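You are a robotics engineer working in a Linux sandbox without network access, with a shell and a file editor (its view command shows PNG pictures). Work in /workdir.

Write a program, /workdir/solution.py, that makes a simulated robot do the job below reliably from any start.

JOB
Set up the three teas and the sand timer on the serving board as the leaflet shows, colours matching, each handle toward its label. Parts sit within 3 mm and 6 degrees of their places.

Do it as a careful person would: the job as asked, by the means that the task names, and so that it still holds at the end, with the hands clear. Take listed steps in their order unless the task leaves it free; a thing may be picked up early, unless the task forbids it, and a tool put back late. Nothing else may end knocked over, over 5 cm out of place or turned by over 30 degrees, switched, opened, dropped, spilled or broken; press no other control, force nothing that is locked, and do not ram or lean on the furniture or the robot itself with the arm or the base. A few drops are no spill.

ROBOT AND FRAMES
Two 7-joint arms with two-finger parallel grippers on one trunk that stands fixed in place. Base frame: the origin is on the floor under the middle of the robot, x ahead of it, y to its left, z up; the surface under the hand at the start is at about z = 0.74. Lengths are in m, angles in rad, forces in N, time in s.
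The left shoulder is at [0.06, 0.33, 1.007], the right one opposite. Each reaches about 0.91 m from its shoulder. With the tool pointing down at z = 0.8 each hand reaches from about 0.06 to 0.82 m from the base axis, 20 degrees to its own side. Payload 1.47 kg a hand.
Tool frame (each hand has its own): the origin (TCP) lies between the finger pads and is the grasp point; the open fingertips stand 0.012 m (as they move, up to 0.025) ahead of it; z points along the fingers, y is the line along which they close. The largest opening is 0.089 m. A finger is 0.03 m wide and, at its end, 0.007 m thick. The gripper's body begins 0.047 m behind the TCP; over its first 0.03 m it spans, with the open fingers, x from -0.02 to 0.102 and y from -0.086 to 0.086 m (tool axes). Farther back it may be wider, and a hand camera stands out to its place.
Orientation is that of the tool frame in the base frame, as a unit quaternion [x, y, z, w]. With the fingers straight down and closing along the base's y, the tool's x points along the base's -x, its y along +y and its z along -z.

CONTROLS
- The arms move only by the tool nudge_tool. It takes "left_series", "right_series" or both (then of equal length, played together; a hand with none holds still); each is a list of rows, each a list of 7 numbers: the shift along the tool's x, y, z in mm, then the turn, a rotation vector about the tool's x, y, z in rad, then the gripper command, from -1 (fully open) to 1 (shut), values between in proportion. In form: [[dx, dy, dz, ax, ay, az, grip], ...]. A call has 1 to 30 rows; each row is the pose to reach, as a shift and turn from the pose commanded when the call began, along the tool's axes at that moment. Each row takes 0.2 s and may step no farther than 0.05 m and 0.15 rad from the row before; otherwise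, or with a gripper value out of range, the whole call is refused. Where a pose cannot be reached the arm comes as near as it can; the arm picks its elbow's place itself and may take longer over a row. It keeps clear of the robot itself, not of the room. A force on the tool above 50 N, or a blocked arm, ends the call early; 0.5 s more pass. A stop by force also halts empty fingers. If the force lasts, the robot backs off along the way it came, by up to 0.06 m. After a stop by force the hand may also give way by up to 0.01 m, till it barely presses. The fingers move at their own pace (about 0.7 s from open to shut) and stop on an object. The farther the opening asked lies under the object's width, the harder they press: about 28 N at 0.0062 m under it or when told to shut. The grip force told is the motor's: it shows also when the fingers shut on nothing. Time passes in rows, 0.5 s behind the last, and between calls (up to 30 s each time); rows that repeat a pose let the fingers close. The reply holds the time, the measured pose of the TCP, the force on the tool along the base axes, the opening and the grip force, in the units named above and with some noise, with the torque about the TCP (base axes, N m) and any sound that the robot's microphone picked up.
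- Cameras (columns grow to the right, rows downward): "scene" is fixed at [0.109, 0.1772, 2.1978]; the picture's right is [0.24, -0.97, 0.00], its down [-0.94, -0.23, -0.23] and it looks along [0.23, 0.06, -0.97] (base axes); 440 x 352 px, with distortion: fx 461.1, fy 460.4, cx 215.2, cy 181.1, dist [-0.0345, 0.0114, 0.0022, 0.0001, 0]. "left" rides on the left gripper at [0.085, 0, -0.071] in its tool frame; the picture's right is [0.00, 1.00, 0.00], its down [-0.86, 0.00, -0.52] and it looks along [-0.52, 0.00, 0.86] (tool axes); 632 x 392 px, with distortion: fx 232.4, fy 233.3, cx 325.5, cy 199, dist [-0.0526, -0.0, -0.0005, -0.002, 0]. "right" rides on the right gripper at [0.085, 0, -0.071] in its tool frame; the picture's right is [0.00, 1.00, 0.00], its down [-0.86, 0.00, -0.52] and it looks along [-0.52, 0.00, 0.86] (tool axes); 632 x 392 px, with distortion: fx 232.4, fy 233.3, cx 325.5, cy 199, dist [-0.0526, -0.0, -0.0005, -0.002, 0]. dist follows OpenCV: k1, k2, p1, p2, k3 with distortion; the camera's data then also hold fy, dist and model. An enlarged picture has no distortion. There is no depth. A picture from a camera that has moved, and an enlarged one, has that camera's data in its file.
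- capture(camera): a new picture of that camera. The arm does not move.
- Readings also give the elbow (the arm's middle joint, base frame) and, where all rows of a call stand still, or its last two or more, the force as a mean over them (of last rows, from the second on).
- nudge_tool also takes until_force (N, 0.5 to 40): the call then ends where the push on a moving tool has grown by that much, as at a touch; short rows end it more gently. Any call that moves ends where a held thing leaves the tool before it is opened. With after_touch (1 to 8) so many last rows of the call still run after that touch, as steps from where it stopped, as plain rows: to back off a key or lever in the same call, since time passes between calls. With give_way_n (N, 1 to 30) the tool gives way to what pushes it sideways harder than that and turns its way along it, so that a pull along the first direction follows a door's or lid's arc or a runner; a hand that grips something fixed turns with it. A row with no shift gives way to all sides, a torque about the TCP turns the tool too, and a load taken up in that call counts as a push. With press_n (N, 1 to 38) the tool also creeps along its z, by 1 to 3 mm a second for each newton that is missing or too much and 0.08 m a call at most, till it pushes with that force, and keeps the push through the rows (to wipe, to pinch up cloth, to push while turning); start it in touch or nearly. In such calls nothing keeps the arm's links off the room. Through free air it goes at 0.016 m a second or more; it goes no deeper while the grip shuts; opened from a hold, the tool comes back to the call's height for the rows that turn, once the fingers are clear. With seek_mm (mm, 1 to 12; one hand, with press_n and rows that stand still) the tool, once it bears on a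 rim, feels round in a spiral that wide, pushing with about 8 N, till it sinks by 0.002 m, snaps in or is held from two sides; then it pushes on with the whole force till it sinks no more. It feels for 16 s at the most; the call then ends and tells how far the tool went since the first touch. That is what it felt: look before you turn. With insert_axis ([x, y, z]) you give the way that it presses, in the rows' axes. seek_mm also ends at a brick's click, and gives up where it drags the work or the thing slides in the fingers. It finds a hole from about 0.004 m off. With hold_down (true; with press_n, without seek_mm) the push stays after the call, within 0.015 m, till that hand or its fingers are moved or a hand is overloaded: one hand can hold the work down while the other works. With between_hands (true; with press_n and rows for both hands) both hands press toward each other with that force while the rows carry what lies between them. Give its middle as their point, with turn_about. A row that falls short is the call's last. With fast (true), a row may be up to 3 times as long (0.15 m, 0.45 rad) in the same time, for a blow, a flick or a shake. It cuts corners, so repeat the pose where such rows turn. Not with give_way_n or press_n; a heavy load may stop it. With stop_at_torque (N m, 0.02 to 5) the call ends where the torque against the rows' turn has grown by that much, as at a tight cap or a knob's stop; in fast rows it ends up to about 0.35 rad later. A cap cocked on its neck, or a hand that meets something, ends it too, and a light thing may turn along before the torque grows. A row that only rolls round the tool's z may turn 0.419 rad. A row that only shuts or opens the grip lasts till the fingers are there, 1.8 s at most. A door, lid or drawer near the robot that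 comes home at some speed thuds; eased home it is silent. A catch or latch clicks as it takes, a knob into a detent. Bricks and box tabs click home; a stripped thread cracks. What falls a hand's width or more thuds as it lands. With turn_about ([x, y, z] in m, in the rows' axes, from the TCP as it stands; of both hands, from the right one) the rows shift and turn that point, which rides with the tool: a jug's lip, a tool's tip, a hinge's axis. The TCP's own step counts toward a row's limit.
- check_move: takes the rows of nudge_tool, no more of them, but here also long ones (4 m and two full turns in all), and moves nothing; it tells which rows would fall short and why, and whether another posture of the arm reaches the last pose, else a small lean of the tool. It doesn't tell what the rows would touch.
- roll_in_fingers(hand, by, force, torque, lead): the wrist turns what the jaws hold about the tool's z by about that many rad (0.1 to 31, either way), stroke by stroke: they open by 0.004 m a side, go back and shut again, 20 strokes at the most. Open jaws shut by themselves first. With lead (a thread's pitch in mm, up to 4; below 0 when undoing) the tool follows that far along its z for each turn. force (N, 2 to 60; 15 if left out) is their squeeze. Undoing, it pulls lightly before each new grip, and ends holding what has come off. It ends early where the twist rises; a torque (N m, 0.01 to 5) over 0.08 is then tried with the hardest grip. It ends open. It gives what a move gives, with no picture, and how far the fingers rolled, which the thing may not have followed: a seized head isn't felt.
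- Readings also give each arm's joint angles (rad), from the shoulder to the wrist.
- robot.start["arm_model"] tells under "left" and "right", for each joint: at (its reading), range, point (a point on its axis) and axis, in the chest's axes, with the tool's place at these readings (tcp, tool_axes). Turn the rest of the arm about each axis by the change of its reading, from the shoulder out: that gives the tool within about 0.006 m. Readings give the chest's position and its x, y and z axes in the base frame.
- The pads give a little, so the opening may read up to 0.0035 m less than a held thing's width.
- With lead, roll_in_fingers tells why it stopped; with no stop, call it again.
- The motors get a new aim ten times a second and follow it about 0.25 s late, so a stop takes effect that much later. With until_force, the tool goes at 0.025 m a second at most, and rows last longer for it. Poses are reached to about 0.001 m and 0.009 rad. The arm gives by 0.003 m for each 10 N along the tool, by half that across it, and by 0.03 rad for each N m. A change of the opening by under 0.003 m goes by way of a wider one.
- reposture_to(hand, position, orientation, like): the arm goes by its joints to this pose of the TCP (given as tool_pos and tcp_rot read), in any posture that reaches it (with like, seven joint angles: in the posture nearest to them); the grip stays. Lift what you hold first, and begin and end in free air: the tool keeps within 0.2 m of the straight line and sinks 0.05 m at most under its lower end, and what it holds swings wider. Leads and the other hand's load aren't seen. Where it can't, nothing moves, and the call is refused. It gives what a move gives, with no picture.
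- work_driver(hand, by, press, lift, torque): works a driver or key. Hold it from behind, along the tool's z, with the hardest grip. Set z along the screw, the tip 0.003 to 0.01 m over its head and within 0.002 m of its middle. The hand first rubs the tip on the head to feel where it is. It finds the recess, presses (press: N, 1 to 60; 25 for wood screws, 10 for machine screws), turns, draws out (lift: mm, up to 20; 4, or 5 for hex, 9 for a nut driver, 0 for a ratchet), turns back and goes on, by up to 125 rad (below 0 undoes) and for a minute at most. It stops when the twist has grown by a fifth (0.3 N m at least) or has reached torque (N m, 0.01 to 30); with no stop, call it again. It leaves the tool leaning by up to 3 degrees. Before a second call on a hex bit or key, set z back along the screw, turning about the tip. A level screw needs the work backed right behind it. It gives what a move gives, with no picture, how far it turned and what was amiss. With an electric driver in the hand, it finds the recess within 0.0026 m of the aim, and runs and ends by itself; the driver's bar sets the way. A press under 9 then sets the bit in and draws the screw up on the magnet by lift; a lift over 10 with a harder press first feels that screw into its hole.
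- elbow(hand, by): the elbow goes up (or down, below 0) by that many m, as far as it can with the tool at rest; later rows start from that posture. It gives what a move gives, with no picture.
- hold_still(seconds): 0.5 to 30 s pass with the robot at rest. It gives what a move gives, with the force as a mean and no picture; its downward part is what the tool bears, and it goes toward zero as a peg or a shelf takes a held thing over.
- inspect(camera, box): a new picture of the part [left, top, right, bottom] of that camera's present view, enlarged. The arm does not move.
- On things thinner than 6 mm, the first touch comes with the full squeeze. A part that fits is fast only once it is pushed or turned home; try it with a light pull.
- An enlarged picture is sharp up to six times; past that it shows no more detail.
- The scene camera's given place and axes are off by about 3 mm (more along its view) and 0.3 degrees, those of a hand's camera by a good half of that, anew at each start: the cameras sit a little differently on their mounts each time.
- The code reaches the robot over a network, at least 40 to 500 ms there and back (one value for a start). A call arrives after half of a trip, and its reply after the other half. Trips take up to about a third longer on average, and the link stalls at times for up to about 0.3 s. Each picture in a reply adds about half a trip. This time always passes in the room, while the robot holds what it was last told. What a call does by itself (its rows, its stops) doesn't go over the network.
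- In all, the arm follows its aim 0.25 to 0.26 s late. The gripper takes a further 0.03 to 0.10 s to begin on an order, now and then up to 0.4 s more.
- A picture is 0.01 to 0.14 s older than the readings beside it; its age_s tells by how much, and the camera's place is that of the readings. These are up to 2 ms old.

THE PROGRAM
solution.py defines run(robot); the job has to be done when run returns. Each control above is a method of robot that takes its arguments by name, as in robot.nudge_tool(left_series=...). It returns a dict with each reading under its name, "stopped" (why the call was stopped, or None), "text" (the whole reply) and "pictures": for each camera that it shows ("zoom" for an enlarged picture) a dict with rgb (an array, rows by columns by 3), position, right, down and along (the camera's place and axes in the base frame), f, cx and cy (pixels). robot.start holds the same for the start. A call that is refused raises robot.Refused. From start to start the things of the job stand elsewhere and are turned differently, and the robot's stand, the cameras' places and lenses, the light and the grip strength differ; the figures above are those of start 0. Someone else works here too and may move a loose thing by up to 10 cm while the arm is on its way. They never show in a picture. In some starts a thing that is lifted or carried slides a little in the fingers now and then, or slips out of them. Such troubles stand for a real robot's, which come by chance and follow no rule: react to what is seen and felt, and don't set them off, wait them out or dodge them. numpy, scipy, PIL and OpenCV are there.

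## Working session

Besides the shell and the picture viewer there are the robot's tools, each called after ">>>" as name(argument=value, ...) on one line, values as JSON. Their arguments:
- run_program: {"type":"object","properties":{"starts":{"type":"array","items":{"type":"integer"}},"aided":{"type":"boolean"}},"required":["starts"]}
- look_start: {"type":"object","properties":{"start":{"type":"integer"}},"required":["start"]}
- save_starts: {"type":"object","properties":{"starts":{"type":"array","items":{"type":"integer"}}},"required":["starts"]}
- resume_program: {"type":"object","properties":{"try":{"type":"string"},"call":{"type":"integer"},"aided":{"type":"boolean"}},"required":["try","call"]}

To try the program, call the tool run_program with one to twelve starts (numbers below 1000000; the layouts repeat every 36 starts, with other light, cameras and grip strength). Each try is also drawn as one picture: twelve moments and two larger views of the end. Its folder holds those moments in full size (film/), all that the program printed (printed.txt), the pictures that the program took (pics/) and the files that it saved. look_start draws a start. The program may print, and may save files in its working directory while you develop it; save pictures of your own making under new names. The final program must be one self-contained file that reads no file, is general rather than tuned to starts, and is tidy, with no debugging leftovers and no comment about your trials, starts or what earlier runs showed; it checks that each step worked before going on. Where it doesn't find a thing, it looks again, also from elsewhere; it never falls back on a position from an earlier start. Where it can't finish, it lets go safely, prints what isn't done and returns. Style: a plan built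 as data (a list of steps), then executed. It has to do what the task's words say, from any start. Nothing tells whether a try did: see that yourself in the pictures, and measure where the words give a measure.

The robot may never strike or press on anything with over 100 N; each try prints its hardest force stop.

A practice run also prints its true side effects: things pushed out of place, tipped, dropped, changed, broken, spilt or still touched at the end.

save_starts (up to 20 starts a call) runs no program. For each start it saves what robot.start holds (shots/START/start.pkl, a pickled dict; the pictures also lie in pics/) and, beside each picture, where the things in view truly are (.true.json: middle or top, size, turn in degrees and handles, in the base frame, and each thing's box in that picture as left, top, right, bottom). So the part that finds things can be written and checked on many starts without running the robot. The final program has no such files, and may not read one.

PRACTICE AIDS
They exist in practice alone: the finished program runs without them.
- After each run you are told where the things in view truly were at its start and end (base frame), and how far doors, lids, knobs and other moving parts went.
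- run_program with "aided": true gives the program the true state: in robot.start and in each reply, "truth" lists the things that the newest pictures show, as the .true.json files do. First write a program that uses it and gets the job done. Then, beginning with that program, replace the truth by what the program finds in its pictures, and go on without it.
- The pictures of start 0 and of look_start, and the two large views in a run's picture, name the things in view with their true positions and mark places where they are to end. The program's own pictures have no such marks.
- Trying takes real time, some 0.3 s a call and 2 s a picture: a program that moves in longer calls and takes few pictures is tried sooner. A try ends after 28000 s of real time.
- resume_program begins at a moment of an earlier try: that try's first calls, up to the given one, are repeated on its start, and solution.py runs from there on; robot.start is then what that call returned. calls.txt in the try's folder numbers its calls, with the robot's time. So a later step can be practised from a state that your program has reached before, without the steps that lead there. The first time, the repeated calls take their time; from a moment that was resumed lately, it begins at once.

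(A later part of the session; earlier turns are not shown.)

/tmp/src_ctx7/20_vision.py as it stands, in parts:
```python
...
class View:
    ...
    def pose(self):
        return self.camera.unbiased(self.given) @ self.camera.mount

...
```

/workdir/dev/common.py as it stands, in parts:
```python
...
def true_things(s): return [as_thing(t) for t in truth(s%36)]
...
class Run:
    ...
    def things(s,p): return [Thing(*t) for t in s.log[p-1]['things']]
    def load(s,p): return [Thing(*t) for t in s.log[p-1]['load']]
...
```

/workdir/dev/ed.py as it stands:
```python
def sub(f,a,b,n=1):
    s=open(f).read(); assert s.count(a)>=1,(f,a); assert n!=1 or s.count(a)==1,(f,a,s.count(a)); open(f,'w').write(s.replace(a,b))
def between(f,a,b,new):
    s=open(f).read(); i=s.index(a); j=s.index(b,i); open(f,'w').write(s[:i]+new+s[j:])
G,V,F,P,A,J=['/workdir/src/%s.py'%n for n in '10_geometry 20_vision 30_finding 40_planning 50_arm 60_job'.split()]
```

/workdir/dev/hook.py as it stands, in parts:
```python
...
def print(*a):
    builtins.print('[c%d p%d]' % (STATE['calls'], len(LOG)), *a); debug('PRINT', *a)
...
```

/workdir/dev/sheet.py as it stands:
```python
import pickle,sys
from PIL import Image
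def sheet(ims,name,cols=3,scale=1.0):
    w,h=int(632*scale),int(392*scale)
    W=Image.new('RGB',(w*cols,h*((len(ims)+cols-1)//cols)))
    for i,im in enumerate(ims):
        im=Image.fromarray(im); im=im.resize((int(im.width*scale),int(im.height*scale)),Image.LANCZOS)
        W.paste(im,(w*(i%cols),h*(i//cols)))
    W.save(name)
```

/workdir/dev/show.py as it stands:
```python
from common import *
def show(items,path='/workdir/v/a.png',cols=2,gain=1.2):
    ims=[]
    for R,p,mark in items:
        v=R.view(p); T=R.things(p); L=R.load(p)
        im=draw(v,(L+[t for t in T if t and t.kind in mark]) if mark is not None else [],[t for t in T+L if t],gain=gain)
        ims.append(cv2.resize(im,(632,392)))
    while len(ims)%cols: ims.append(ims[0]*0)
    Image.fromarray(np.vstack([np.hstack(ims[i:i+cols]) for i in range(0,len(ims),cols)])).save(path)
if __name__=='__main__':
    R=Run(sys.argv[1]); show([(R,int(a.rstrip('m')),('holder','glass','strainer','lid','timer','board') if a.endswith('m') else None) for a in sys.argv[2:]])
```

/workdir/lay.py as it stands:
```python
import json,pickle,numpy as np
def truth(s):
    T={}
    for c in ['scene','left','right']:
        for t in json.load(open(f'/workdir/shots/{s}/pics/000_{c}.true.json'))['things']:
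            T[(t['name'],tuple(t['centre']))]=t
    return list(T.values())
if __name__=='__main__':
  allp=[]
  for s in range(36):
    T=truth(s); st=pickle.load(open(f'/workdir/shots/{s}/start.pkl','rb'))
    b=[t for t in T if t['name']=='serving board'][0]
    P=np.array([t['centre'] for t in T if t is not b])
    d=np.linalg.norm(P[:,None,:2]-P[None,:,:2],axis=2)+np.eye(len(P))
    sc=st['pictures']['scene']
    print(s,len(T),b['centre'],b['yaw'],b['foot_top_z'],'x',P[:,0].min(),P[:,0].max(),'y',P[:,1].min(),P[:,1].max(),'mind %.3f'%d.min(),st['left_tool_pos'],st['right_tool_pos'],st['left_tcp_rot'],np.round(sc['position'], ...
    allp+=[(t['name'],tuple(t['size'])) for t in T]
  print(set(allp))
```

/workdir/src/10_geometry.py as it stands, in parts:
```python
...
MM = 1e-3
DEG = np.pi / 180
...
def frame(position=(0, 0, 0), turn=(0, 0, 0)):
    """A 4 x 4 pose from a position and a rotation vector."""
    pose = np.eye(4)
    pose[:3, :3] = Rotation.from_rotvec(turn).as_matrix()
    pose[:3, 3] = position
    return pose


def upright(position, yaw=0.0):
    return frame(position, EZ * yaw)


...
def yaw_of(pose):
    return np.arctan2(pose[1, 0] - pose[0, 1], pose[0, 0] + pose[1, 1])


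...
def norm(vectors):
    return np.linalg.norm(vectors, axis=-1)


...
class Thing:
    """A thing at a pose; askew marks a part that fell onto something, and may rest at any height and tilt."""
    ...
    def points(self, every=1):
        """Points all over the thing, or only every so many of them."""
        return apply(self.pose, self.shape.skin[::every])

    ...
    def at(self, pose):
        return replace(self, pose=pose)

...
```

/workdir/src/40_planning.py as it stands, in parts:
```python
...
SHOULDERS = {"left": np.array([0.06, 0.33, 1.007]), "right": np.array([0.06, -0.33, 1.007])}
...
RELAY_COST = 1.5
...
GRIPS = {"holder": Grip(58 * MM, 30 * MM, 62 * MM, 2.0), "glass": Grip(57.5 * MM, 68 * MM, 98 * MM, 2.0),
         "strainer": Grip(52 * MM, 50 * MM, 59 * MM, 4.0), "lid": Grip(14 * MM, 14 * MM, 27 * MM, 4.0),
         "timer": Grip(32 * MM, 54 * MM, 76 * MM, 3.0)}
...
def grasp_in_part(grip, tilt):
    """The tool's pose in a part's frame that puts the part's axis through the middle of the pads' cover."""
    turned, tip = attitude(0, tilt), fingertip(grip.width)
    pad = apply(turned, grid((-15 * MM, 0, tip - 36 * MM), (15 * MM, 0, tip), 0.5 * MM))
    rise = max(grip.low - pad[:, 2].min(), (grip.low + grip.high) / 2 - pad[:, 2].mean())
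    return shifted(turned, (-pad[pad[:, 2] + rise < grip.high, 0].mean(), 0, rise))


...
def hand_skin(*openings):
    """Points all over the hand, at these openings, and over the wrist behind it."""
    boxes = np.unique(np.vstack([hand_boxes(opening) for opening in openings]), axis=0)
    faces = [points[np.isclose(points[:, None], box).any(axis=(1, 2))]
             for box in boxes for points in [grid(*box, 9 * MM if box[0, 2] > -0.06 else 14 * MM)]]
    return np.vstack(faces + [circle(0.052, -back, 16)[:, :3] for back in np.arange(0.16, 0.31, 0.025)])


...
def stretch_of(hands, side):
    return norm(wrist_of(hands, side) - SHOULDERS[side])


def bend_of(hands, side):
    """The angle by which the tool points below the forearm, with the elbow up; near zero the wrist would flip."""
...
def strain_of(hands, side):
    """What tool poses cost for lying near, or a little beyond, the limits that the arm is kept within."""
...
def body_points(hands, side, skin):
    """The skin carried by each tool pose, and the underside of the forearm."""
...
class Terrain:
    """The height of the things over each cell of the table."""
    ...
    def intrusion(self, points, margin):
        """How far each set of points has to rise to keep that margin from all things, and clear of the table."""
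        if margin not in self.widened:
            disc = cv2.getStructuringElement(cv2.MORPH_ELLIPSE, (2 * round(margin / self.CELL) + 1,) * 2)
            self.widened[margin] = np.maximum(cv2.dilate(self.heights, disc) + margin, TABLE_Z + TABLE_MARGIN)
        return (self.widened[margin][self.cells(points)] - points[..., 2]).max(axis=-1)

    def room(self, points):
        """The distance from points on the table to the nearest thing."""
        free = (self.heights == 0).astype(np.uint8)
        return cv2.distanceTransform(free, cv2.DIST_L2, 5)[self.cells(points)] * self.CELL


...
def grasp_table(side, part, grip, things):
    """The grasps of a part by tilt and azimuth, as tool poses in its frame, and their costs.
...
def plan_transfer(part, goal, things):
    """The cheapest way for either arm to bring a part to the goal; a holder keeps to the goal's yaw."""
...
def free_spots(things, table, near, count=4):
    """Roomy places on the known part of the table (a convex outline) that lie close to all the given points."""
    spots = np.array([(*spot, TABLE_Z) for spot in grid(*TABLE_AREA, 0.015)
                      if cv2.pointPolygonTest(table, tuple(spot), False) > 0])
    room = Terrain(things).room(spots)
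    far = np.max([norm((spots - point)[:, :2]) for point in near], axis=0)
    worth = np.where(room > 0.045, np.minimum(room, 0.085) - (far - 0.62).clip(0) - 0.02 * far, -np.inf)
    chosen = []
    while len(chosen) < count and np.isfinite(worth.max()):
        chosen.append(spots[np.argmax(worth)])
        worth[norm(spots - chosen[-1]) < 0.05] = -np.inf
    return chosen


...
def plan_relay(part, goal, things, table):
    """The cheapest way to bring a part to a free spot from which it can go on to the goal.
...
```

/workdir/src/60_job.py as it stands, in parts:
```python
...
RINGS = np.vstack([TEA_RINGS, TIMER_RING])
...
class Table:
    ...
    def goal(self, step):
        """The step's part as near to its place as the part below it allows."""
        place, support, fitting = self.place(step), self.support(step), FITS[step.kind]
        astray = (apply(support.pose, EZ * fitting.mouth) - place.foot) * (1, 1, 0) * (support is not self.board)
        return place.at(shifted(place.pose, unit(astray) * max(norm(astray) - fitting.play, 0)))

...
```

>>> run_program(starts=[66,71,53,42], aided=true)

```text
start 66: the program ran to its end; ended at 959 s after 585 calls; force stops 0; side effects: none; picture: runs/028_start66/film.png
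truly, at the start (base frame, m): serving board middle [0.555, 0.25, 0.75], turned -90.0 degrees; glass holder middle [0.537, 0.503, 0.772], turned 170.0 degrees; tea glass middle [0.778, 0.533, 0.789], turned 76.0 degrees; black strainer middle [0.499, -0.081, 0.769], turned -105.0 degrees; black strainer lid middle [0.342, 0.405, 0.753], turned -15.0 degrees; glass holder middle [0.459, 0.683, 0.772], turned 8.0 degrees; tea glass middle [0.698, 0.131, 0.789], turned 20.0 degrees; green strainer middle [0.337, 0.542, 0.769], turned -2.0 degrees; green strainer lid middle [0.399, 0.264, 0.753], turned 37.0 degrees; glass holder middle [0.536, -0.214, 0.772], turned -123.0 degrees; tea glass middle [0.732, -0.1, 0.789], turned -76.0 degrees; pink strainer middle [0.417, 0.037, 0.769], turned -40.0 degrees; pink strainer lid middle [0.697, 0.394, 0.753], turned 164.0 degrees; sand timer middle [0.423, -0.088, 0.778], turned 26.0 degrees
truly, at the end (base frame, m): serving board middle [0.555, 0.25, 0.75], turned -90.0 degrees; glass holder middle [0.556, 0.281, 0.784], turned -91.0 degrees; tea glass middle [0.572, 0.28, 0.817], turned -64.0 degrees; black strainer middle [0.572, 0.375, 0.85], turned -65.0 degrees; black strainer lid middle [0.573, 0.375, 0.886], turned -25.0 degrees; glass holder middle [0.555, 0.375, 0.784], turned -90.0 degrees; tea glass middle [0.571, 0.375, 0.817], turned 49.0 degrees; green strainer middle [0.571, 0.28, 0.85], turned -72.0 degrees; green strainer lid middle [0.572, 0.28, 0.886], turned 37.0 degrees; glass holder middle [0.556, 0.185, 0.784], turned -91.0 degrees; tea glass middle [0.572, 0.184, 0.817], turned -56.0 degrees; pink strainer middle [0.572, 0.185, 0.85], turned -30.0 degrees; pink strainer lid middle [0.572, 0.185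, 0.886], turned 114.0 degrees; sand timer middle [0.571, 0.107, 0.79], turned 7.0 degrees
[c243 p46] glass on ring 2: the left arm can't reach the place of the glass
[c420 p81] black lid on ring 1: the left arm can't reach the place of the black lid
[c527 p104] timer on ring 4: the left arm can't reach the place of the timer

start 71: the program ran to its end; ended at 1713 s after 1019 calls; force stops 0; side effects: sand timer on the floor; picture: runs/028_start71/film.png
truly, at the start (base frame, m): serving board middle [0.587, 0.118, 0.75], turned -103.0 degrees; glass holder middle [0.546, 0.541, 0.772], turned -14.0 degrees; tea glass middle [0.438, 0.484, 0.789], turned 91.0 degrees; black strainer middle [0.502, -0.279, 0.769], turned 162.0 degrees; black strainer lid middle [0.399, 0.332, 0.753], turned -12.0 degrees; glass holder middle [0.667, 0.416, 0.772], turned 55.0 degrees; tea glass middle [0.493, -0.129, 0.789], turned -67.0 degrees; green strainer middle [0.5, 0.366, 0.769], turned -39.0 degrees; green strainer lid middle [0.397, -0.034, 0.753], turned 72.0 degrees; glass holder middle [0.546, -0.393, 0.772], turned 75.0 degrees; tea glass middle [0.644, -0.204, 0.789], turned 143.0 degrees; pink strainer middle [0.417, 0.078, 0.769], turned -71.0 degrees; pink strainer lid middle [0.298, 0.203, 0.753], turned 150.0 degrees; sand timer middle [0.333, -0.123, 0.778], turned 6.0 degrees
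truly, at the end (base frame, m): serving board middle [0.587, 0.118, 0.75], turned -103.0 degrees; glass holder middle [0.595, 0.147, 0.784], turned -103.0 degrees; tea glass middle [0.61, 0.144, 0.817], turned -2.0 degrees; black strainer middle [0.631, 0.236, 0.85], turned -160.0 degrees; black strainer lid middle [0.631, 0.236, 0.886], turned -25.0 degrees; glass holder middle [0.617, 0.239, 0.784], turned -103.0 degrees; tea glass middle [0.632, 0.236, 0.817], turned -30.0 degrees; green strainer middle [0.609, 0.144, 0.85], turned -83.0 degrees; green strainer lid middle [0.61, 0.144, 0.886], turned 35.0 degrees; glass holder middle [0.574, 0.054, 0.784], turned -102.0 degrees; tea glass middle [0.589, 0.05, 0.817], turned 171.0 degrees; pink strainer middle [0.588, 0.05, 0.85], turned -74.0 degrees; pink strainer lid middle [0.588, 0.051, 0.886], turned 117.0 degrees
[c239 p46] glass on ring 2: the left arm can't reach the place of the glass
[c467 p89] green lid on ring 2: the green lid slipped out of the fingers (laid)
[c571 p106] timer on ring 4: the left arm can't reach the place of the timer
[c604 p111] timer on ring 4: the timer is not where it was
[c674 p122] timer on ring 4: the timer is not where it was
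[c744 p133] timer on ring 4: the timer is not where it was
[c799 p144] timer on ring 4: the timer is not where it was
[c872 p155] timer on ring 4: the timer is not where it was
[c942 p166] timer on ring 4: the timer is not where it was
[c1012 p177] timer on ring 4: the timer is not where it was
[c1016 p177] GIVE UP timer on ring 4
[c1016 p177] not done: timer on ring 4

start 53: the program ran to its end; ended at 1202 s after 621 calls; force stops 0; side effects: none; picture: runs/028_start53/film.png
truly, at the start (base frame, m): serving board middle [0.675, 0.168, 0.75], turned -95.0 degrees; glass holder middle [0.498, 0.361, 0.772], turned 53.0 degrees; tea glass middle [0.887, 0.412, 0.789], turned -178.0 degrees; black strainer middle [0.517, -0.156, 0.769], turned 32.0 degrees; black strainer lid middle [0.551, 0.467, 0.753], turned 23.0 degrees; glass holder middle [0.738, 0.463, 0.772], turned -60.0 degrees; tea glass middle [0.638, -0.074, 0.789], turned 68.0 degrees; green strainer middle [0.65, 0.587, 0.769], turned -165.0 degrees; green strainer lid middle [0.422, 0.102, 0.753], turned -87.0 degrees; glass holder middle [0.82, -0.208, 0.772], turned -3.0 degrees; tea glass middle [0.669, -0.171, 0.789], turned -35.0 degrees; pink strainer middle [0.532, 0.057, 0.769], turned -120.0 degrees; pink strainer lid middle [0.474, 0.262, 0.753], turned 172.0 degrees; sand timer middle [0.705, -0.263, 0.778], turned -156.0 degrees
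truly, at the end (base frame, m): serving board middle [0.675, 0.168, 0.75], turned -95.0 degrees; glass holder middle [0.678, 0.198, 0.784], turned -96.0 degrees; tea glass middle [0.702, 0.29, 0.817], turned 137.0 degrees; black strainer middle [0.703, 0.291, 0.85], turned 77.0 degrees; black strainer lid middle [0.703, 0.291, 0.886], turned -1.0 degrees; glass holder middle [0.688, 0.292, 0.784], turned -95.0 degrees; tea glass middle [0.693, 0.196, 0.817], turned 123.0 degrees; green strainer middle [0.694, 0.196, 0.85], turned 149.0 degrees; green strainer lid middle [0.694, 0.196, 0.886], turned -62.0 degrees; glass holder middle [0.67, 0.103, 0.784], turned -96.0 degrees; tea glass middle [0.686, 0.101, 0.817], turned -10.0 degrees; pink strainer middle [0.685, 0.102, 0.85], turned -115.0 degrees; pink strainer lid middle [0.686, 0.102, 0.886], turned 166.0 degrees; sand timer middle [0.677, 0.023, 0.79], turned -142.0 degrees
[c273 p52] glass on ring 2: the left arm can't reach the place of the glass
[c467 p93] green lid on ring 2: the left arm can't reach the place of the green lid
[c556 p110] timer on ring 4: the right arm can't reach the place of the timer

start 42: the program ran to its end; ended at 1392 s after 829 calls; force stops 0; side effects: none; picture: runs/028_start42/film.png
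truly, at the start (base frame, m): serving board middle [0.656, 0.065, 0.75], turned 68.0 degrees; glass holder middle [0.798, 0.34, 0.772], turned 65.0 degrees; tea glass middle [0.506, 0.437, 0.789], turned -81.0 degrees; black strainer middle [0.395, -0.066, 0.769], turned -99.0 degrees; black strainer lid middle [0.441, 0.224, 0.753], turned 90.0 degrees; glass holder middle [0.61, 0.458, 0.772], turned -54.0 degrees; tea glass middle [0.792, -0.251, 0.789], turned -71.0 degrees; green strainer middle [0.424, 0.31, 0.769], turned -67.0 degrees; green strainer lid middle [0.453, 0.147, 0.753], turned -69.0 degrees; glass holder middle [0.559, -0.382, 0.772], turned -71.0 degrees; tea glass middle [0.625, -0.276, 0.789], turned 38.0 degrees; pink strainer middle [0.531, -0.202, 0.769], turned -101.0 degrees; pink strainer lid middle [0.457, 0.054, 0.753], turned 74.0 degrees; sand timer middle [0.407, -0.18, 0.778], turned -42.0 degrees
truly, at the end (base frame, m): serving board middle [0.656, 0.065, 0.75], turned 68.0 degrees; glass holder middle [0.644, 0.038, 0.784], turned 68.0 degrees; tea glass middle [0.666, 0.131, 0.817], turned -128.0 degrees; black strainer middle [0.593, -0.045, 0.85], turned -110.0 degrees; black strainer lid middle [0.594, -0.045, 0.886], turned 68.0 degrees; glass holder middle [0.68, 0.126, 0.784], turned 68.0 degrees; tea glass middle [0.63, 0.044, 0.817], turned -44.0 degrees; green strainer middle [0.63, 0.043, 0.85], turned -78.0 degrees; green strainer lid middle [0.63, 0.043, 0.886], turned -71.0 degrees; glass holder middle [0.608, -0.051, 0.784], turned 68.0 degrees; tea glass middle [0.594, -0.045, 0.817], turned 56.0 degrees; pink strainer middle [0.666, 0.131, 0.85], turned -53.0 degrees; pink strainer lid middle [0.665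, 0.131, 0.886], turned 82.0 degrees; sand timer middle [0.694, 0.204, 0.79], turned -6.0 degrees
[c196 p34] holder on ring 3: the holder is not under the hand
[c311 p55] glass on ring 3: the glass slipped out of the fingers
[c557 p102] black lid on ring 1: the left arm can't reach the place of the black lid
[c672 p125] timer on ring 4: the left arm can't reach the place of the timer
[c706 p130] timer on ring 4: the timer slipped out of the fingers
```

```bash
cd /workdir; awk '/\[c5[4-9][0-9] |\[c6[0-8][0-9] /' runs/028_start71/debug.txt | grep -v "cand" | cut -c1-190 | head -70; echo; grep -v '^ ' runs/028_start71/debug.txt | awk '/\[c4[5-9][0-9] |\[c5[0-3][0-9] /' | cut -c1-170
```

```text
[c540 p102 t925]    in hand w 0.015 [ 0.06  0.02 -0.02] pitch -0.0 0.60
[c540 p102 t925]       truth in hand est-true [-0.09 -0.48 -0.47] tilt 0 
 [c540 p102 t925]       pink strainer moved [ 0.11 -0.36] score 0.68 share 0.50
[c541 p102 t929]    entry err [-0.36  0.11  7.79]
[c543 p102 t933]    touch [ 0.443  0.809 -0.207] stop
[c545 p102 t936]    touch [-0.479 -0.822 -0.406] stop
[c547 p102 t940]    touch [-0.15  0.06 -0.51] stop
 [c550 p103 t944]       pink lid moved [ 0.14 -0.15] score 0.71 share 0.85
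[c551 p103 t946]    seated True vs ring [0.559 0.852 0.   ] turn 0.0
[c551 p103 t946]       truth seated est-true [ 0.49 -0.26  0.5 ] tilt 0 
 [c565 p104 t970]       timer moved [0.33 0.23] score 0.80 share 1.00
 [c567 p105 t972]       timer moved [-0.4   0.31] score 0.74 share 1.00
[c567 p105 t972]       truth pre-grasp est-true [ 0.38 -0.48  0.  ] tilt 0 
[c569 p105 t978]    gripped 0.0312 pose err [-0.48  0.22 -0.08]
[c571 p106 t980]    in hand w 0.0312 [ 0.18 -0.2  -0.37] pitch 0.1 0.68
[c571 p106 t980]       truth in hand est-true [ 0.01  0.16 -0.26] tilt 0 
[c571 p106 t980] PRINT timer on ring 4: the left arm can't reach the place of the timer
[c581 p108 t993]    in hand w 0.0312 [ 0.01 -0.02 -0.08] pitch 0.1 0.68
[c581 p108 t993]       truth in hand est-true [-0.33  0.19 -0.22] tilt 0 
[c583 p108 t1003]    entry err [ 0.37 -0.44 12.15]
[c585 p108 t1007]    touch [ 0.48 -0.58 -0.25] stop
[c587 p108 t1011] TEXT ["left joints allow a turn about the tool's z of: [1.92, -5.585]", 'heard: thud, thud, thud']
[c590 p108 t1018] timer on ring 4 left cost 0.1 tilt -10 [0.285 0.234 0.74 ]
[c598 p109 t1030]       timer moved [1.04 1.05] score -0.02 share 1.00
[c598 p109 t1030]    missing [('timer', None)]
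[c604 p111 t1036] PRINT timer on ring 4: the timer is not where it was
[c644 p119 t1084]    seek fallen timer on ring 4
[c644 p119 t1084]    fallen timer [0.278 0.205 0.756] lean 90 False
[c644 p119 t1084]       truth fallen est-true [ 791.71 -179.54  740.  ] tilt 90 
[c644 p119 t1084] relay timer left cost 2.8 tilt -35 [0.277 0.243 0.756] [ 0.359 -0.004  0.74 ] lean 0 grip 54
[c663 p120 t1136]       timer moved [-6.93  0.84] score 0.34 share 1.00
[c663 p120 t1136]    missing [('timer', None)]
[c674 p122 t1148] PRINT timer on ring 4: the timer is not where it was

[c459 p89 t788]    in hand w 0.0148 [-0.771  0.064  0.004] pitch 0.0 0.42
[c459 p89 t788]       truth in hand est-true [0.23 1.25 0.35] tilt 105 
[c460 p89 t796]    entry err [ 0.41  0.1  11.56]
[c462 p89 t800]    touch [ 0.43  0.68 -3.78] None
[c464 p89 t805]    touch [-0.57 -0.42 -3.68] None
[c467 p89 t811] INJECT laid green lid
[c467 p89 t811] PRINT green lid on ring 2: the green lid slipped out of the fingers (laid)
[c469 p89 t813]    missing [('lid', 'green')]
[c482 p91 t831] green lid on ring 2 left cost 0.0 tilt 0 [0.395 0.317 0.74 ]
[c491 p93 t845]       truth pre-grasp est-true [-0.3   0.12  0.5 ] tilt 0 
[c493 p93 t850]    gripped 0.0147 pose err [-0.3   0.18 -0.23]
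[c495 p94 t853]    in hand w 0.0147 [-0.26 -0.1  -0.5 ] pitch -0.2 0.64
[c495 p94 t853]       truth in hand est-true [-0.37 -0.21 -0.3 ] tilt 0 
[c504 p96 t863]    in hand w 0.0147 [-0.01  0.06 -0.15] pitch -0.0 0.58
[c504 p96 t863]       truth in hand est-true [-0.05 -0.44 -0.04] tilt 0 
[c505 p96 t867]    entry err [-0.98  1.11  7.56]
[c507 p96 t871]    touch [ 0.218 -0.787 -0.542] stop
[c509 p96 t875]    touch [-0.37  0.05 -0.34] stop
[c513 p97 t880]    seated True vs ring [-0.01 -0.02  0.  ] turn 0.0
[c513 p97 t880]       truth seated est-true [ 0.2  -0.21  0.5 ] tilt 0 
[c513 p97 t880] pink lid on ring 3 right cost 0.0 tilt 0 [0.298 0.204 0.74 ]
[c529 p99 t909]       truth pre-grasp est-true [0.17 0.28 0.5 ] tilt 0 
[c531 p99 t913]    gripped 0.015 pose err [-0.37 -0.38 -0.13]
[c533 p100 t916]    in hand w 0.015 [ 0.03 -0.08 -0.09] pitch -0.2 0.57
[c533 p100 t916]       truth in hand est-true [-0.16  0.17 -0.13] tilt 0 
```

View /workdir/runs/028_start71/film.png

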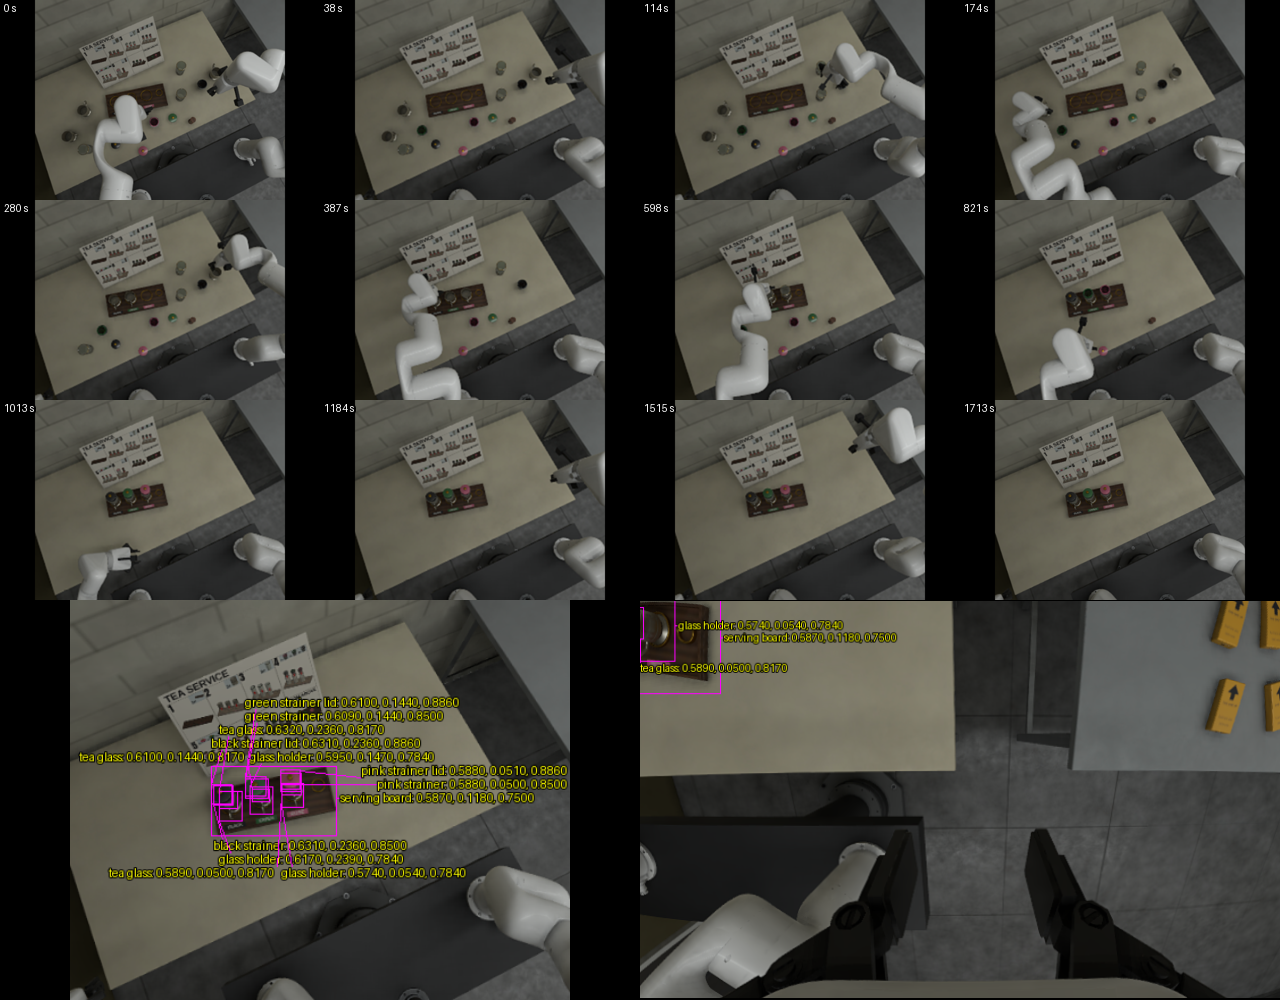

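```bash
cd /workdir/dev; python show.py 028_start71 107 108 109 110
```

```text
(no output)
```

View /workdir/v/a.png

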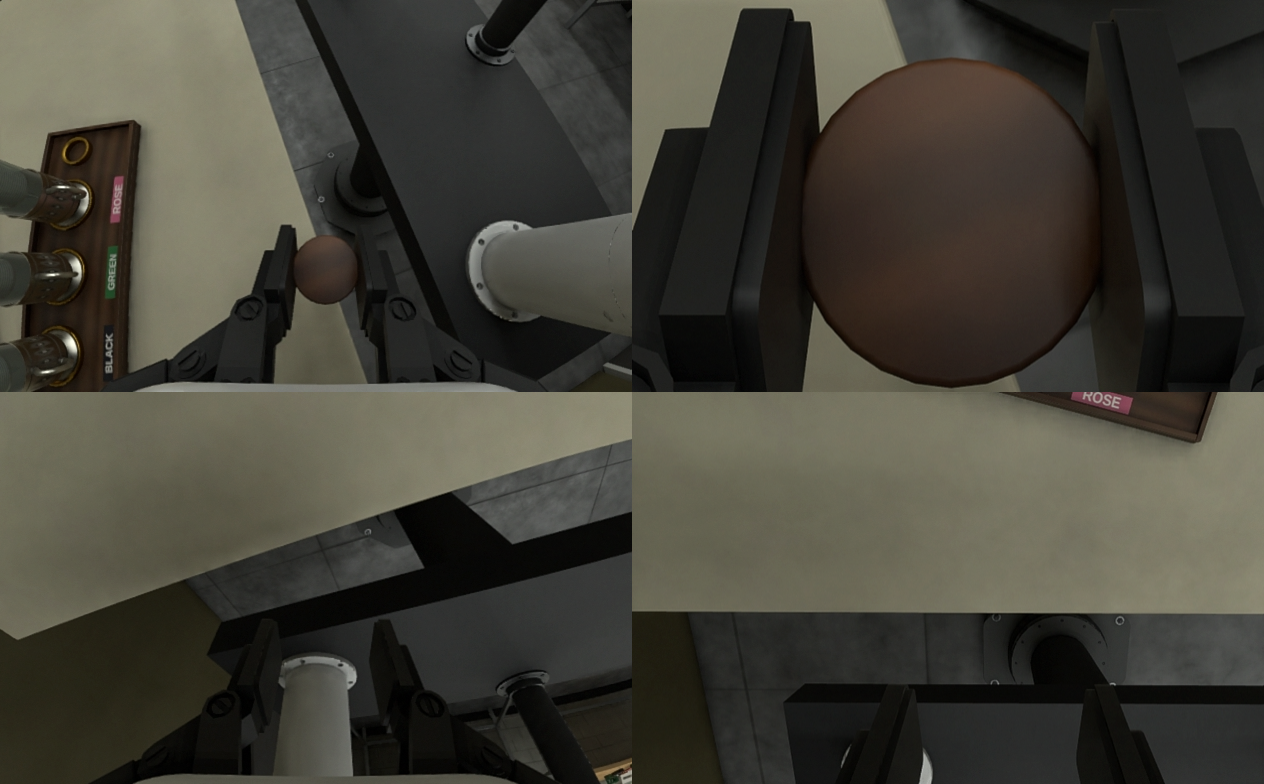

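```bash
cd /workdir/dev; export OMP_NUM_THREADS=1; python - <<'E'
from ed import *
sub(P,'if cv2.pointPolygonTest(table, tuple(spot), False) > 0])','if cv2.pointPolygonTest(table, tuple(spot), True) > 0.06])')
sub(P,'"""Roomy places on the known part of the table (a convex outline) that lie close to all the given points."""','"""Roomy places, close to all the given points and well inside the convex outline of what is known to be table."""')
E
cat > t47.py <<'E'
from common import *
from multiprocessing import Pool
Z={'holder':.012,'glass':.028,'strainer':.081,'lid':.133,'timer':.012}
def work(i):
    T=true_things(i); board=T[0]; out=cv2.convexHull(np.vstack([t.points(50)[:,:2] for t in T]).astype('f4')); s=''
    sp=free_spots(T,out,[SHOULDERS['left']]); room=Terrain(T).room(np.array(sp)) if sp else []
    s='%d spots %d room %s'%(i,len(sp),np.round(room,3))
    for k in Z:
        for r,p in enumerate([t for t in T if t.kind==k]):
            r=3 if k=='timer' else r; goal=Thing(k,board.pose@frame((*RINGS[r],Z[k]))); tr=plan_transfer(p,goal,T)
            if tr.cost>RELAY_COST+.3: s+=' | %s %.1f->%.1f'%(k,tr.cost,plan_relay(p,goal,T,out).cost)
            p.pose=goal.pose
    return s
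for l in Pool(2).imap(work,range(36)): print(l,flush=True)
E
time python t47.py
```

```text
0 spots 4 room [0.066 0.055 0.057 0.052]
1 spots 4 room [0.078 0.073 0.07  0.062]
2 spots 4 room [0.08  0.078 0.069 0.066]
3 spots 4 room [0.067 0.058 0.05  0.054]
4 spots 4 room [0.079 0.074 0.065 0.06 ]
5 spots 4 room [0.07  0.072 0.065 0.058]
6 spots 4 room [0.086 0.092 0.088 0.087]
7 spots 4 room [0.086 0.078 0.08  0.074]
8 spots 4 room [0.088 0.058 0.051 0.05 ] | holder inf->2.5
9 spots 4 room [0.087 0.092 0.093 0.084] | holder 23.6->4.9
10 spots 4 room [0.072 0.055 0.052 0.052] | holder inf->2.0
11 spots 4 room [0.092 0.105 0.098 0.122]
12 spots 4 room [0.087 0.062 0.064 0.054]
13 spots 4 room [0.09  0.085 0.083 0.075]
14 spots 4 room [0.08  0.07  0.064 0.064]
15 spots 4 room [0.085 0.085 0.093 0.08 ]
16 spots 4 room [0.07  0.07  0.064 0.052] | holder inf->2.5
17 spots 4 room [0.075 0.076 0.068 0.061] | holder inf->3.0
18 spots 4 room [0.084 0.086 0.082 0.076]
19 spots 4 room [0.087 0.079 0.058 0.056]
20 spots 4 room [0.086 0.066 0.062 0.058]
21 spots 4 room [0.064 0.066 0.062 0.051]
22 spots 4 room [0.09  0.087 0.08  0.07 ]
23 spots 4 room [0.087 0.086 0.086 0.082] | holder inf->2.6
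24 spots 4 room [0.094 0.085 0.085 0.084]
25 spots 4 room [0.076 0.066 0.062 0.059]
26 spots 4 room [0.072 0.064 0.06  0.061]
27 spots 4 room [0.088 0.085 0.079 0.072] | holder 2.3->1.9
28 spots 4 room [0.096 0.138 0.091 0.092]
29 spots 4 room [0.073 0.068 0.052 0.052]
30 spots 4 room [0.087 0.079 0.074 0.076]
31 spots 4 room [0.086 0.073 0.072 0.056]
32 spots 4 room [0.087 0.076 0.074 0.066] | holder inf->1.9
33 spots 4 room [0.084 0.076 0.074 0.066] | holder inf->2.5 | holder 12.4->2.7 | strainer inf->inf
34 spots 4 room [0.08  0.068 0.068 0.06 ] | timer 2.2->1.6
35 spots 4 room [0.089 0.077 0.072 0.068]
real	3m19.817s
user	6m20.816s
sys	0m10.304s
```

```bash
cd /workdir/dev; export OMP_NUM_THREADS=1; cat > t48.py <<'E'
from common import *
Z={'holder':.012,'glass':.028,'strainer':.081,'lid':.133,'timer':.012}
T=true_things(33); board=T[0]; out=cv2.convexHull(np.vstack([t.points(50)[:,:2] for t in T]).astype('f4'))
for k in Z:
    for r,p in enumerate([t for t in T if t.kind==k]):
        r=3 if k=='timer' else r; goal=Thing(k,board.pose@frame((*RINGS[r],Z[k]))); tr=plan_transfer(p,goal,T)
        if k=='strainer':
            o=[t for t in T if t is not p]
            print(p,p.foot,goal.foot,tr.cost,[(grasp_table(s,p,GRIPS[k],o)[1].min(),grasp_table(s,goal,GRIPS[k],o)[1].min()) for s in SHOULDERS])
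            if tr.cost>5:
                for s in SHOULDERS: print(s,grasp_table(s,p,GRIPS[k],o)[1].min(axis=1).round(1),grasp_table(s,goal,GRIPS[k],o)[1].min(axis=1).round(1))
                print([(str(t),(t.foot-p.foot).round(3)) for t in o if norm(t.foot-p.foot)<.3])
        p.pose=goal.pose
E
python t48.py; grep -h "cost" ../runs/015_start33/debug.txt | cut -c1-140; grep -l . ../runs/*start69/debug.txt ../runs/*start105/* 2>/dev/null | head
```

```text
black strainer [ 0.715 -0.171  0.74 ] [0.7342 0.4107 0.821 ] 1.7089112109017361 [(np.float64(0.955475914241531), np.float64(0.06096682376251768)), (np.float64(0.015255637662604562), np.float64(inf))]
green strainer [0.922 0.491 0.74 ] [0.7325 0.3157 0.821 ] inf [(np.float64(inf), np.float64(0.03436021291978203)), (np.float64(inf), np.float64(inf))]
left [inf inf inf inf inf inf inf inf inf inf inf inf inf inf inf inf] [0.3 0.  0.1 0.1 0.2 0.4 0.6 0.8 1.  1.2 1.5 1.9 0.2 0.2 0.2 0.4]
right [inf inf inf inf inf inf inf inf inf inf inf inf inf inf inf inf] [inf inf inf inf inf inf inf inf inf inf inf inf inf inf inf inf]
[('board', array([-0.206, -0.205,  0.   ])), ('holder', array([-0.188, -0.08 ,  0.012])), ('glass', array([-0.188, -0.08 ,  0.028])), ('black strainer', array([-0.188, -0.08 ,  0.081])), ('holder', array([-0.189, -0.175,  0.012])), ('glass', array([-0.189, -0.175,  0.028]))]
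pink strainer [0.511 0.117 0.74 ] [0.7309 0.2207 0.821 ] 0.12433419144243743 [(np.float64(9.835231299426178e-05), np.float64(0.0639779145218844)), (np.float64(9.683556925859182e-05), np.float64(11.685806836642387))]
[c92 p16 t139] relay holder on ring 1 right cost 2.5 tilt 30 [ 0.84  -0.078  0.74 ] [0.434 0.07  0.74 ]
[c130 p21 t222] holder on ring 1 left cost 0.0 tilt 5 [0.434 0.072 0.74 ]
[c170 p27 t281] relay holder on ring 2 left cost 2.8 tilt 30 [0.817 0.628 0.74 ] [ 0.463 -0.019  0.74 ]
[c201 p32 t349] holder on ring 2 left cost 0.4 tilt 5 [ 0.463 -0.018  0.74 ]
[c236 p38 t398] holder on ring 3 left cost 0.4 tilt 5 [0.518 0.65  0.74 ]
[c270 p44 t448] glass on ring 1 left cost 0.0 tilt 5 [0.663 0.556 0.74 ]
[c298 p50 t490] glass on ring 2 left cost 0.0 tilt 5 [ 0.467 -0.138  0.74 ]
[c328 p56 t537] glass on ring 3 left cost 0.1 tilt 10 [0.689 0.034 0.74 ]
[c358 p62 t577] black strainer on ring 1 left cost 1.7 tilt 35 [ 0.716 -0.171  0.74 ]
[c388 p68 t619] green strainer on ring 2 left cost 14.8 tilt 50 [0.921 0.491 0.74 ]
[c418 p74 t660] pink strainer on ring 3 left cost 0.1 tilt 5 [0.511 0.117 0.74 ]
[c449 p80 t699] black lid on ring 1 left cost 0.0 tilt 5 [0.443 0.5   0.74 ]
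[c480 p86 t738] green lid on ring 2 left cost 0.0 tilt 5 [0.576 0.383 0.74 ]
[c507 p92 t773] pink lid on ring 3 left cost 0.0 tilt 5 [0.492 0.244 0.74 ]
[c536 p98 t812] pink lid on ring 3 left cost 0.0 tilt 5 [0.733 0.218 0.873]
[c563 p104 t840] timer on ring 4 left cost 0.5 tilt 15 [ 0.575 -0.06   0.74 ]
../runs/026_start105/calls.txt
../runs/026_start105/film.png
../runs/026_start105/solution.py
```

```bash
cd /workdir/dev; export OMP_NUM_THREADS=1; cat > t49.py <<'E'
from common import *
Z={'holder':.012,'glass':.028,'strainer':.081,'lid':.133,'timer':.012}
T=true_things(33); board=T[0]
for k in ('holder','glass','strainer'):
    for r,p in enumerate([t for t in T if t.kind==k]):
        if p.colour=='green': break
        p.pose=board.pose@frame((*RINGS[r],Z[k]))
o=[t for t in T if t is not p]; print([(str(t),t.foot,yaw_of(t.pose)/DEG) for t in T[:2]])
def report(p,o):
  grip=GRIPS[p.kind]; g,c=grasp_table('left',p,grip,o); h=p.pose@g; st=strain_of(h,'left'); rows=[]
  for i,j in np.argwhere(np.isfinite(st)):
    pts=body_points(h[i,j][None],'left',hand_skin(grip.width,grip.approach))[0]
    per=[(Terrain([t]).intrusion(pts,2*MM)/MM,t.kind) for t in o if norm(t.foot-p.foot)<.4]
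    rows.append((round(float(max(per)[0]),1),max(per)[1],grip.tilts[i],j*10,round(st[i,j],1),round(stretch_of(h[i,j],'left'),3),c[i,j]))
  for r in sorted(rows)[:14]: print(r)
report(p,o)
R=Run('015_start33'); TT=R.things(69); p=[t for t in TT if t.kind=='strainer' and t.colour=='green'][0]; print(p.foot,[(str(t),t.foot,yaw_of(t.pose)/DEG) for t in TT[:2]]); report(p,[t for t in TT if t is not p])
E
python t49.py; cat ../runs/026_start105/printed.txt
```

```text
[('board', array([0.716, 0.286, 0.74 ]), np.float64(-91.0)), ('holder', array([0.7342, 0.4107, 0.752 ]), np.float64(-91.0))]
(6.8, 'strainer', 55, np.int64(130), np.float64(10.4), np.float64(0.638), np.float64(inf))
[0.9214 0.4915 0.74  ] [('board', array([0.7174, 0.2846, 0.74  ]), np.float64(-90.8031005157673)), ('leaflet', array([0.8699, 0.1879, 0.74  ]), np.float64(-87.90351472346447))]
(-44.2, 'strainer', 55, np.int64(350), np.float64(10.5), np.float64(0.641), np.float64(13.607782819315723))
(-8.4, 'strainer', 50, np.int64(0), np.float64(10.5), np.float64(0.641), np.float64(13.28945794492311))
(32.8, 'strainer', 55, np.int64(30), np.float64(10.4), np.float64(0.64), np.float64(inf))
```

```bash
cd /workdir/dev; export OMP_NUM_THREADS=1; cat > t50.py <<'E'
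from common import *
R=Run('015_start33'); TT=R.things(69); p=[t for t in TT if t.kind=='strainer' and t.colour=='green'][0]; o=[t for t in TT if t is not p]
for dx in (-3,-1,0,1,2,3,5):
    row=[]
    for dy in (-2,0,2):
        q=p.at(upright((.922+dx*MM,.491+dy*MM,.74))); c=grasp_table('left',q,GRIPS['strainer'],o)[1]; row.append((np.isfinite(c).sum(),round(c.min(),1)))
    print(dx,row)
q=p.at(upright((.922,.491,.74)))
print('tilt x azimuth: stretch(mm)/bend')
for t in range(44,64,2):
    s=''
    for az in range(-20,15,4):
        h=q.pose@upright((0,0,0),az*DEG)@grasp_in_part(GRIPS['strainer'],t*DEG); s+=' %4.0f/%2.0f'%(stretch_of(h,'left')/MM,bend_of(h,'left')/DEG)
    print(t,s)
E
python t50.py; grep -A14 "green strainer on ring 2" ../runs/015_start33/debug.txt | cut -c1-170; python - <<'E'
import pickle
L=pickle.load(open('/workdir/runs/015_start33/log.pkl','rb'))['log']
for p in (69,70,71): print(p,L[p-1]['r']['left_joint angles'],L[p-1]['r']['left_tool_pos'])
E
python - <<'E'
import pickle,glob
S=pickle.load(open(glob.glob('/workdir/shots/*/start.pkl')[0],'rb'))
for j in S['arm_model']['left']['joints'] if 'joints' in S['arm_model']['left'] else [S['arm_model']['left']]: print(j)
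E
```

```text
-3 [(np.int64(1), np.float64(13.6)), (np.int64(1), np.float64(13.6)), (np.int64(1), np.float64(12.6))]
-1 [(np.int64(1), np.float64(13.6)), (np.int64(1), np.float64(13.6)), (np.int64(2), np.float64(12.6))]
0 [(np.int64(1), np.float64(13.6)), (np.int64(2), np.float64(13.6)), (np.int64(2), np.float64(12.6))]
1 [(np.int64(1), np.float64(13.6)), (np.int64(0), np.float64(inf)), (np.int64(0), np.float64(inf))]
2 [(np.int64(0), np.float64(inf)), (np.int64(0), np.float64(inf)), (np.int64(0), np.float64(inf))]
3 [(np.int64(0), np.float64(inf)), (np.int64(0), np.float64(inf)), (np.int64(0), np.float64(inf))]
5 [(np.int64(0), np.float64(inf)), (np.int64(0), np.float64(inf)), (np.int64(0), np.float64(inf))]
tilt x azimuth: stretch(mm)/bend
44   670/41  665/39  660/36  657/33  654/31  652/29  651/28  650/28  650/27
46   666/40  661/37  656/34  653/31  650/29  648/24  647/21  646/20  646/19
48   662/39  657/35  653/32  649/29  647/23  645/19  643/16  643/15  642/14
50   659/38  654/34  650/30  646/24  643/19  642/15  640/12  640/10  640/10
52   656/36  651/33  647/26  643/21  641/16  639/12  638/ 9  637/ 7  637/ 6
54   654/35  648/30  644/24  641/19  638/15  637/10  636/ 7  635/ 3  635/ 3
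56   651/35  646/28  642/23  639/18  636/14  635/10  634/ 6  634/ 2  634/ 2
58   649/34  644/27  640/22  637/18  635/14  634/10  633/ 0  633/ 0  632/ 0
60   648/32  642/27  638/22  635/18  634/ 0  633/ 0  632/ 0  632/ 0  632/ 0
62   646/32  641/27  637/23  634/ 0  633/ 0  632/ 0  632/ 0  632/ 0  632/ 0
[c388 p68 t619] green strainer on ring 2 left cost 14.8 tilt 50 [0.921 0.491 0.74 ]
 [c392 p69 t626]       green strainer moved [ 0.34 -0.08] score 0.83 share 1.00
 [c394 p70 t628]       green strainer moved [-0.14 -0.19] score 0.80 share 1.00
[c394 p70 t628]       truth pre-grasp est-true [-0.43  0.21  0.5 ] tilt 0 
[c396 p70 t632]    gripped 0.0503 pose err [-0.946 -0.209 -0.788]
[c398 p71 t635]    in hand w 0.0503 [ 0.24  0.06 -0.26] pitch 0.0 0.75
[c398 p71 t635]       truth in hand est-true [-0.29  0.43 -0.09] tilt 0 
 [c402 p72 t639]       board moved [-1.96  2.22] score 0.70 share 0.20
 [c402 p72 t639]       glass moved [ 1.07 -1.09] score 0.60 share 0.16
[c407 p73 t643]    in hand w 0.0503 [ 0.06  0.   -0.05] pitch -0.0 0.72
[c407 p73 t643]       truth in hand est-true [-0.28  0.02 -0.26] tilt 0 
 [c408 p73 t645]       settle [-0.28  0.35  0.4 ] [0.03 0.11 0.  ]
 [c409 p73 t646]       settle [-0.28  0.05 -0.3 ] [0.03 0.11 0.  ]
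 [c410 p73 t647]       settle [-0.28  0.15  0.3 ] [0.03 0.11 0.  ]
 [c411 p73 t648]       settle [-0.38 -0.65  0.6 ] [0.03 0.11 0.  ]
69 [-0.234, 1.213, 0.099, 0.792, 0.314, 0.298, -0.499] [0.9153, 0.4912, 0.879]
70 [-0.237, 1.309, 0.122, 0.738, 0.311, 0.258, -0.524] [0.9159, 0.4911, 0.8372]
71 [-0.232, 1.127, 0.079, 0.806, 0.291, 0.37, -0.456] [0.9145, 0.4912, 0.9293]
{'at': [0.6641, -0.37193, -0.27943, 2.18655, -0.10367, 1.31511, -2.71259], 'range': [[-3.05433, 3.05433], [-2.02458, 2.05949], [-3.05433, 3.05433], [-0.05236, 3.15905], [-3.05433, 3.05433], [-1.65806, 3.10669], [-3.05433, 3.05433]], 'point': [[0.06, 0.33, 0.0], [0.06, 0.33, 0.0], [-0.0238, 0.3956, 0.273], [0.0221, 0.3781, 0.2913], [0.3445, 0.2393, 0.2793], [0.3445, 0.2393, 0.2793], [0.4136, 0.2077, 0.1823]], 'axis': [[0.0, 0.0, -1.0], [0.6164, 0.7875, 0.0], [0.2862, -0.224, -0.9316], [0.3901, 0.9153, -0.1002], [-0.8797, 0.4027, 0.2529], [0.4162, 0.9093, 0.0], [0.0, 0.0, 1.0]], 'slides': [False, False, False, False, False, False, False], 'tcp': [0.4136, 0.2077, 0.0325], 'tool_axes': [[-1.0, 0.0002, 0.0], [0.0002, 1.0, 0.0], [0.0, 0.0, -1.0]]}
```

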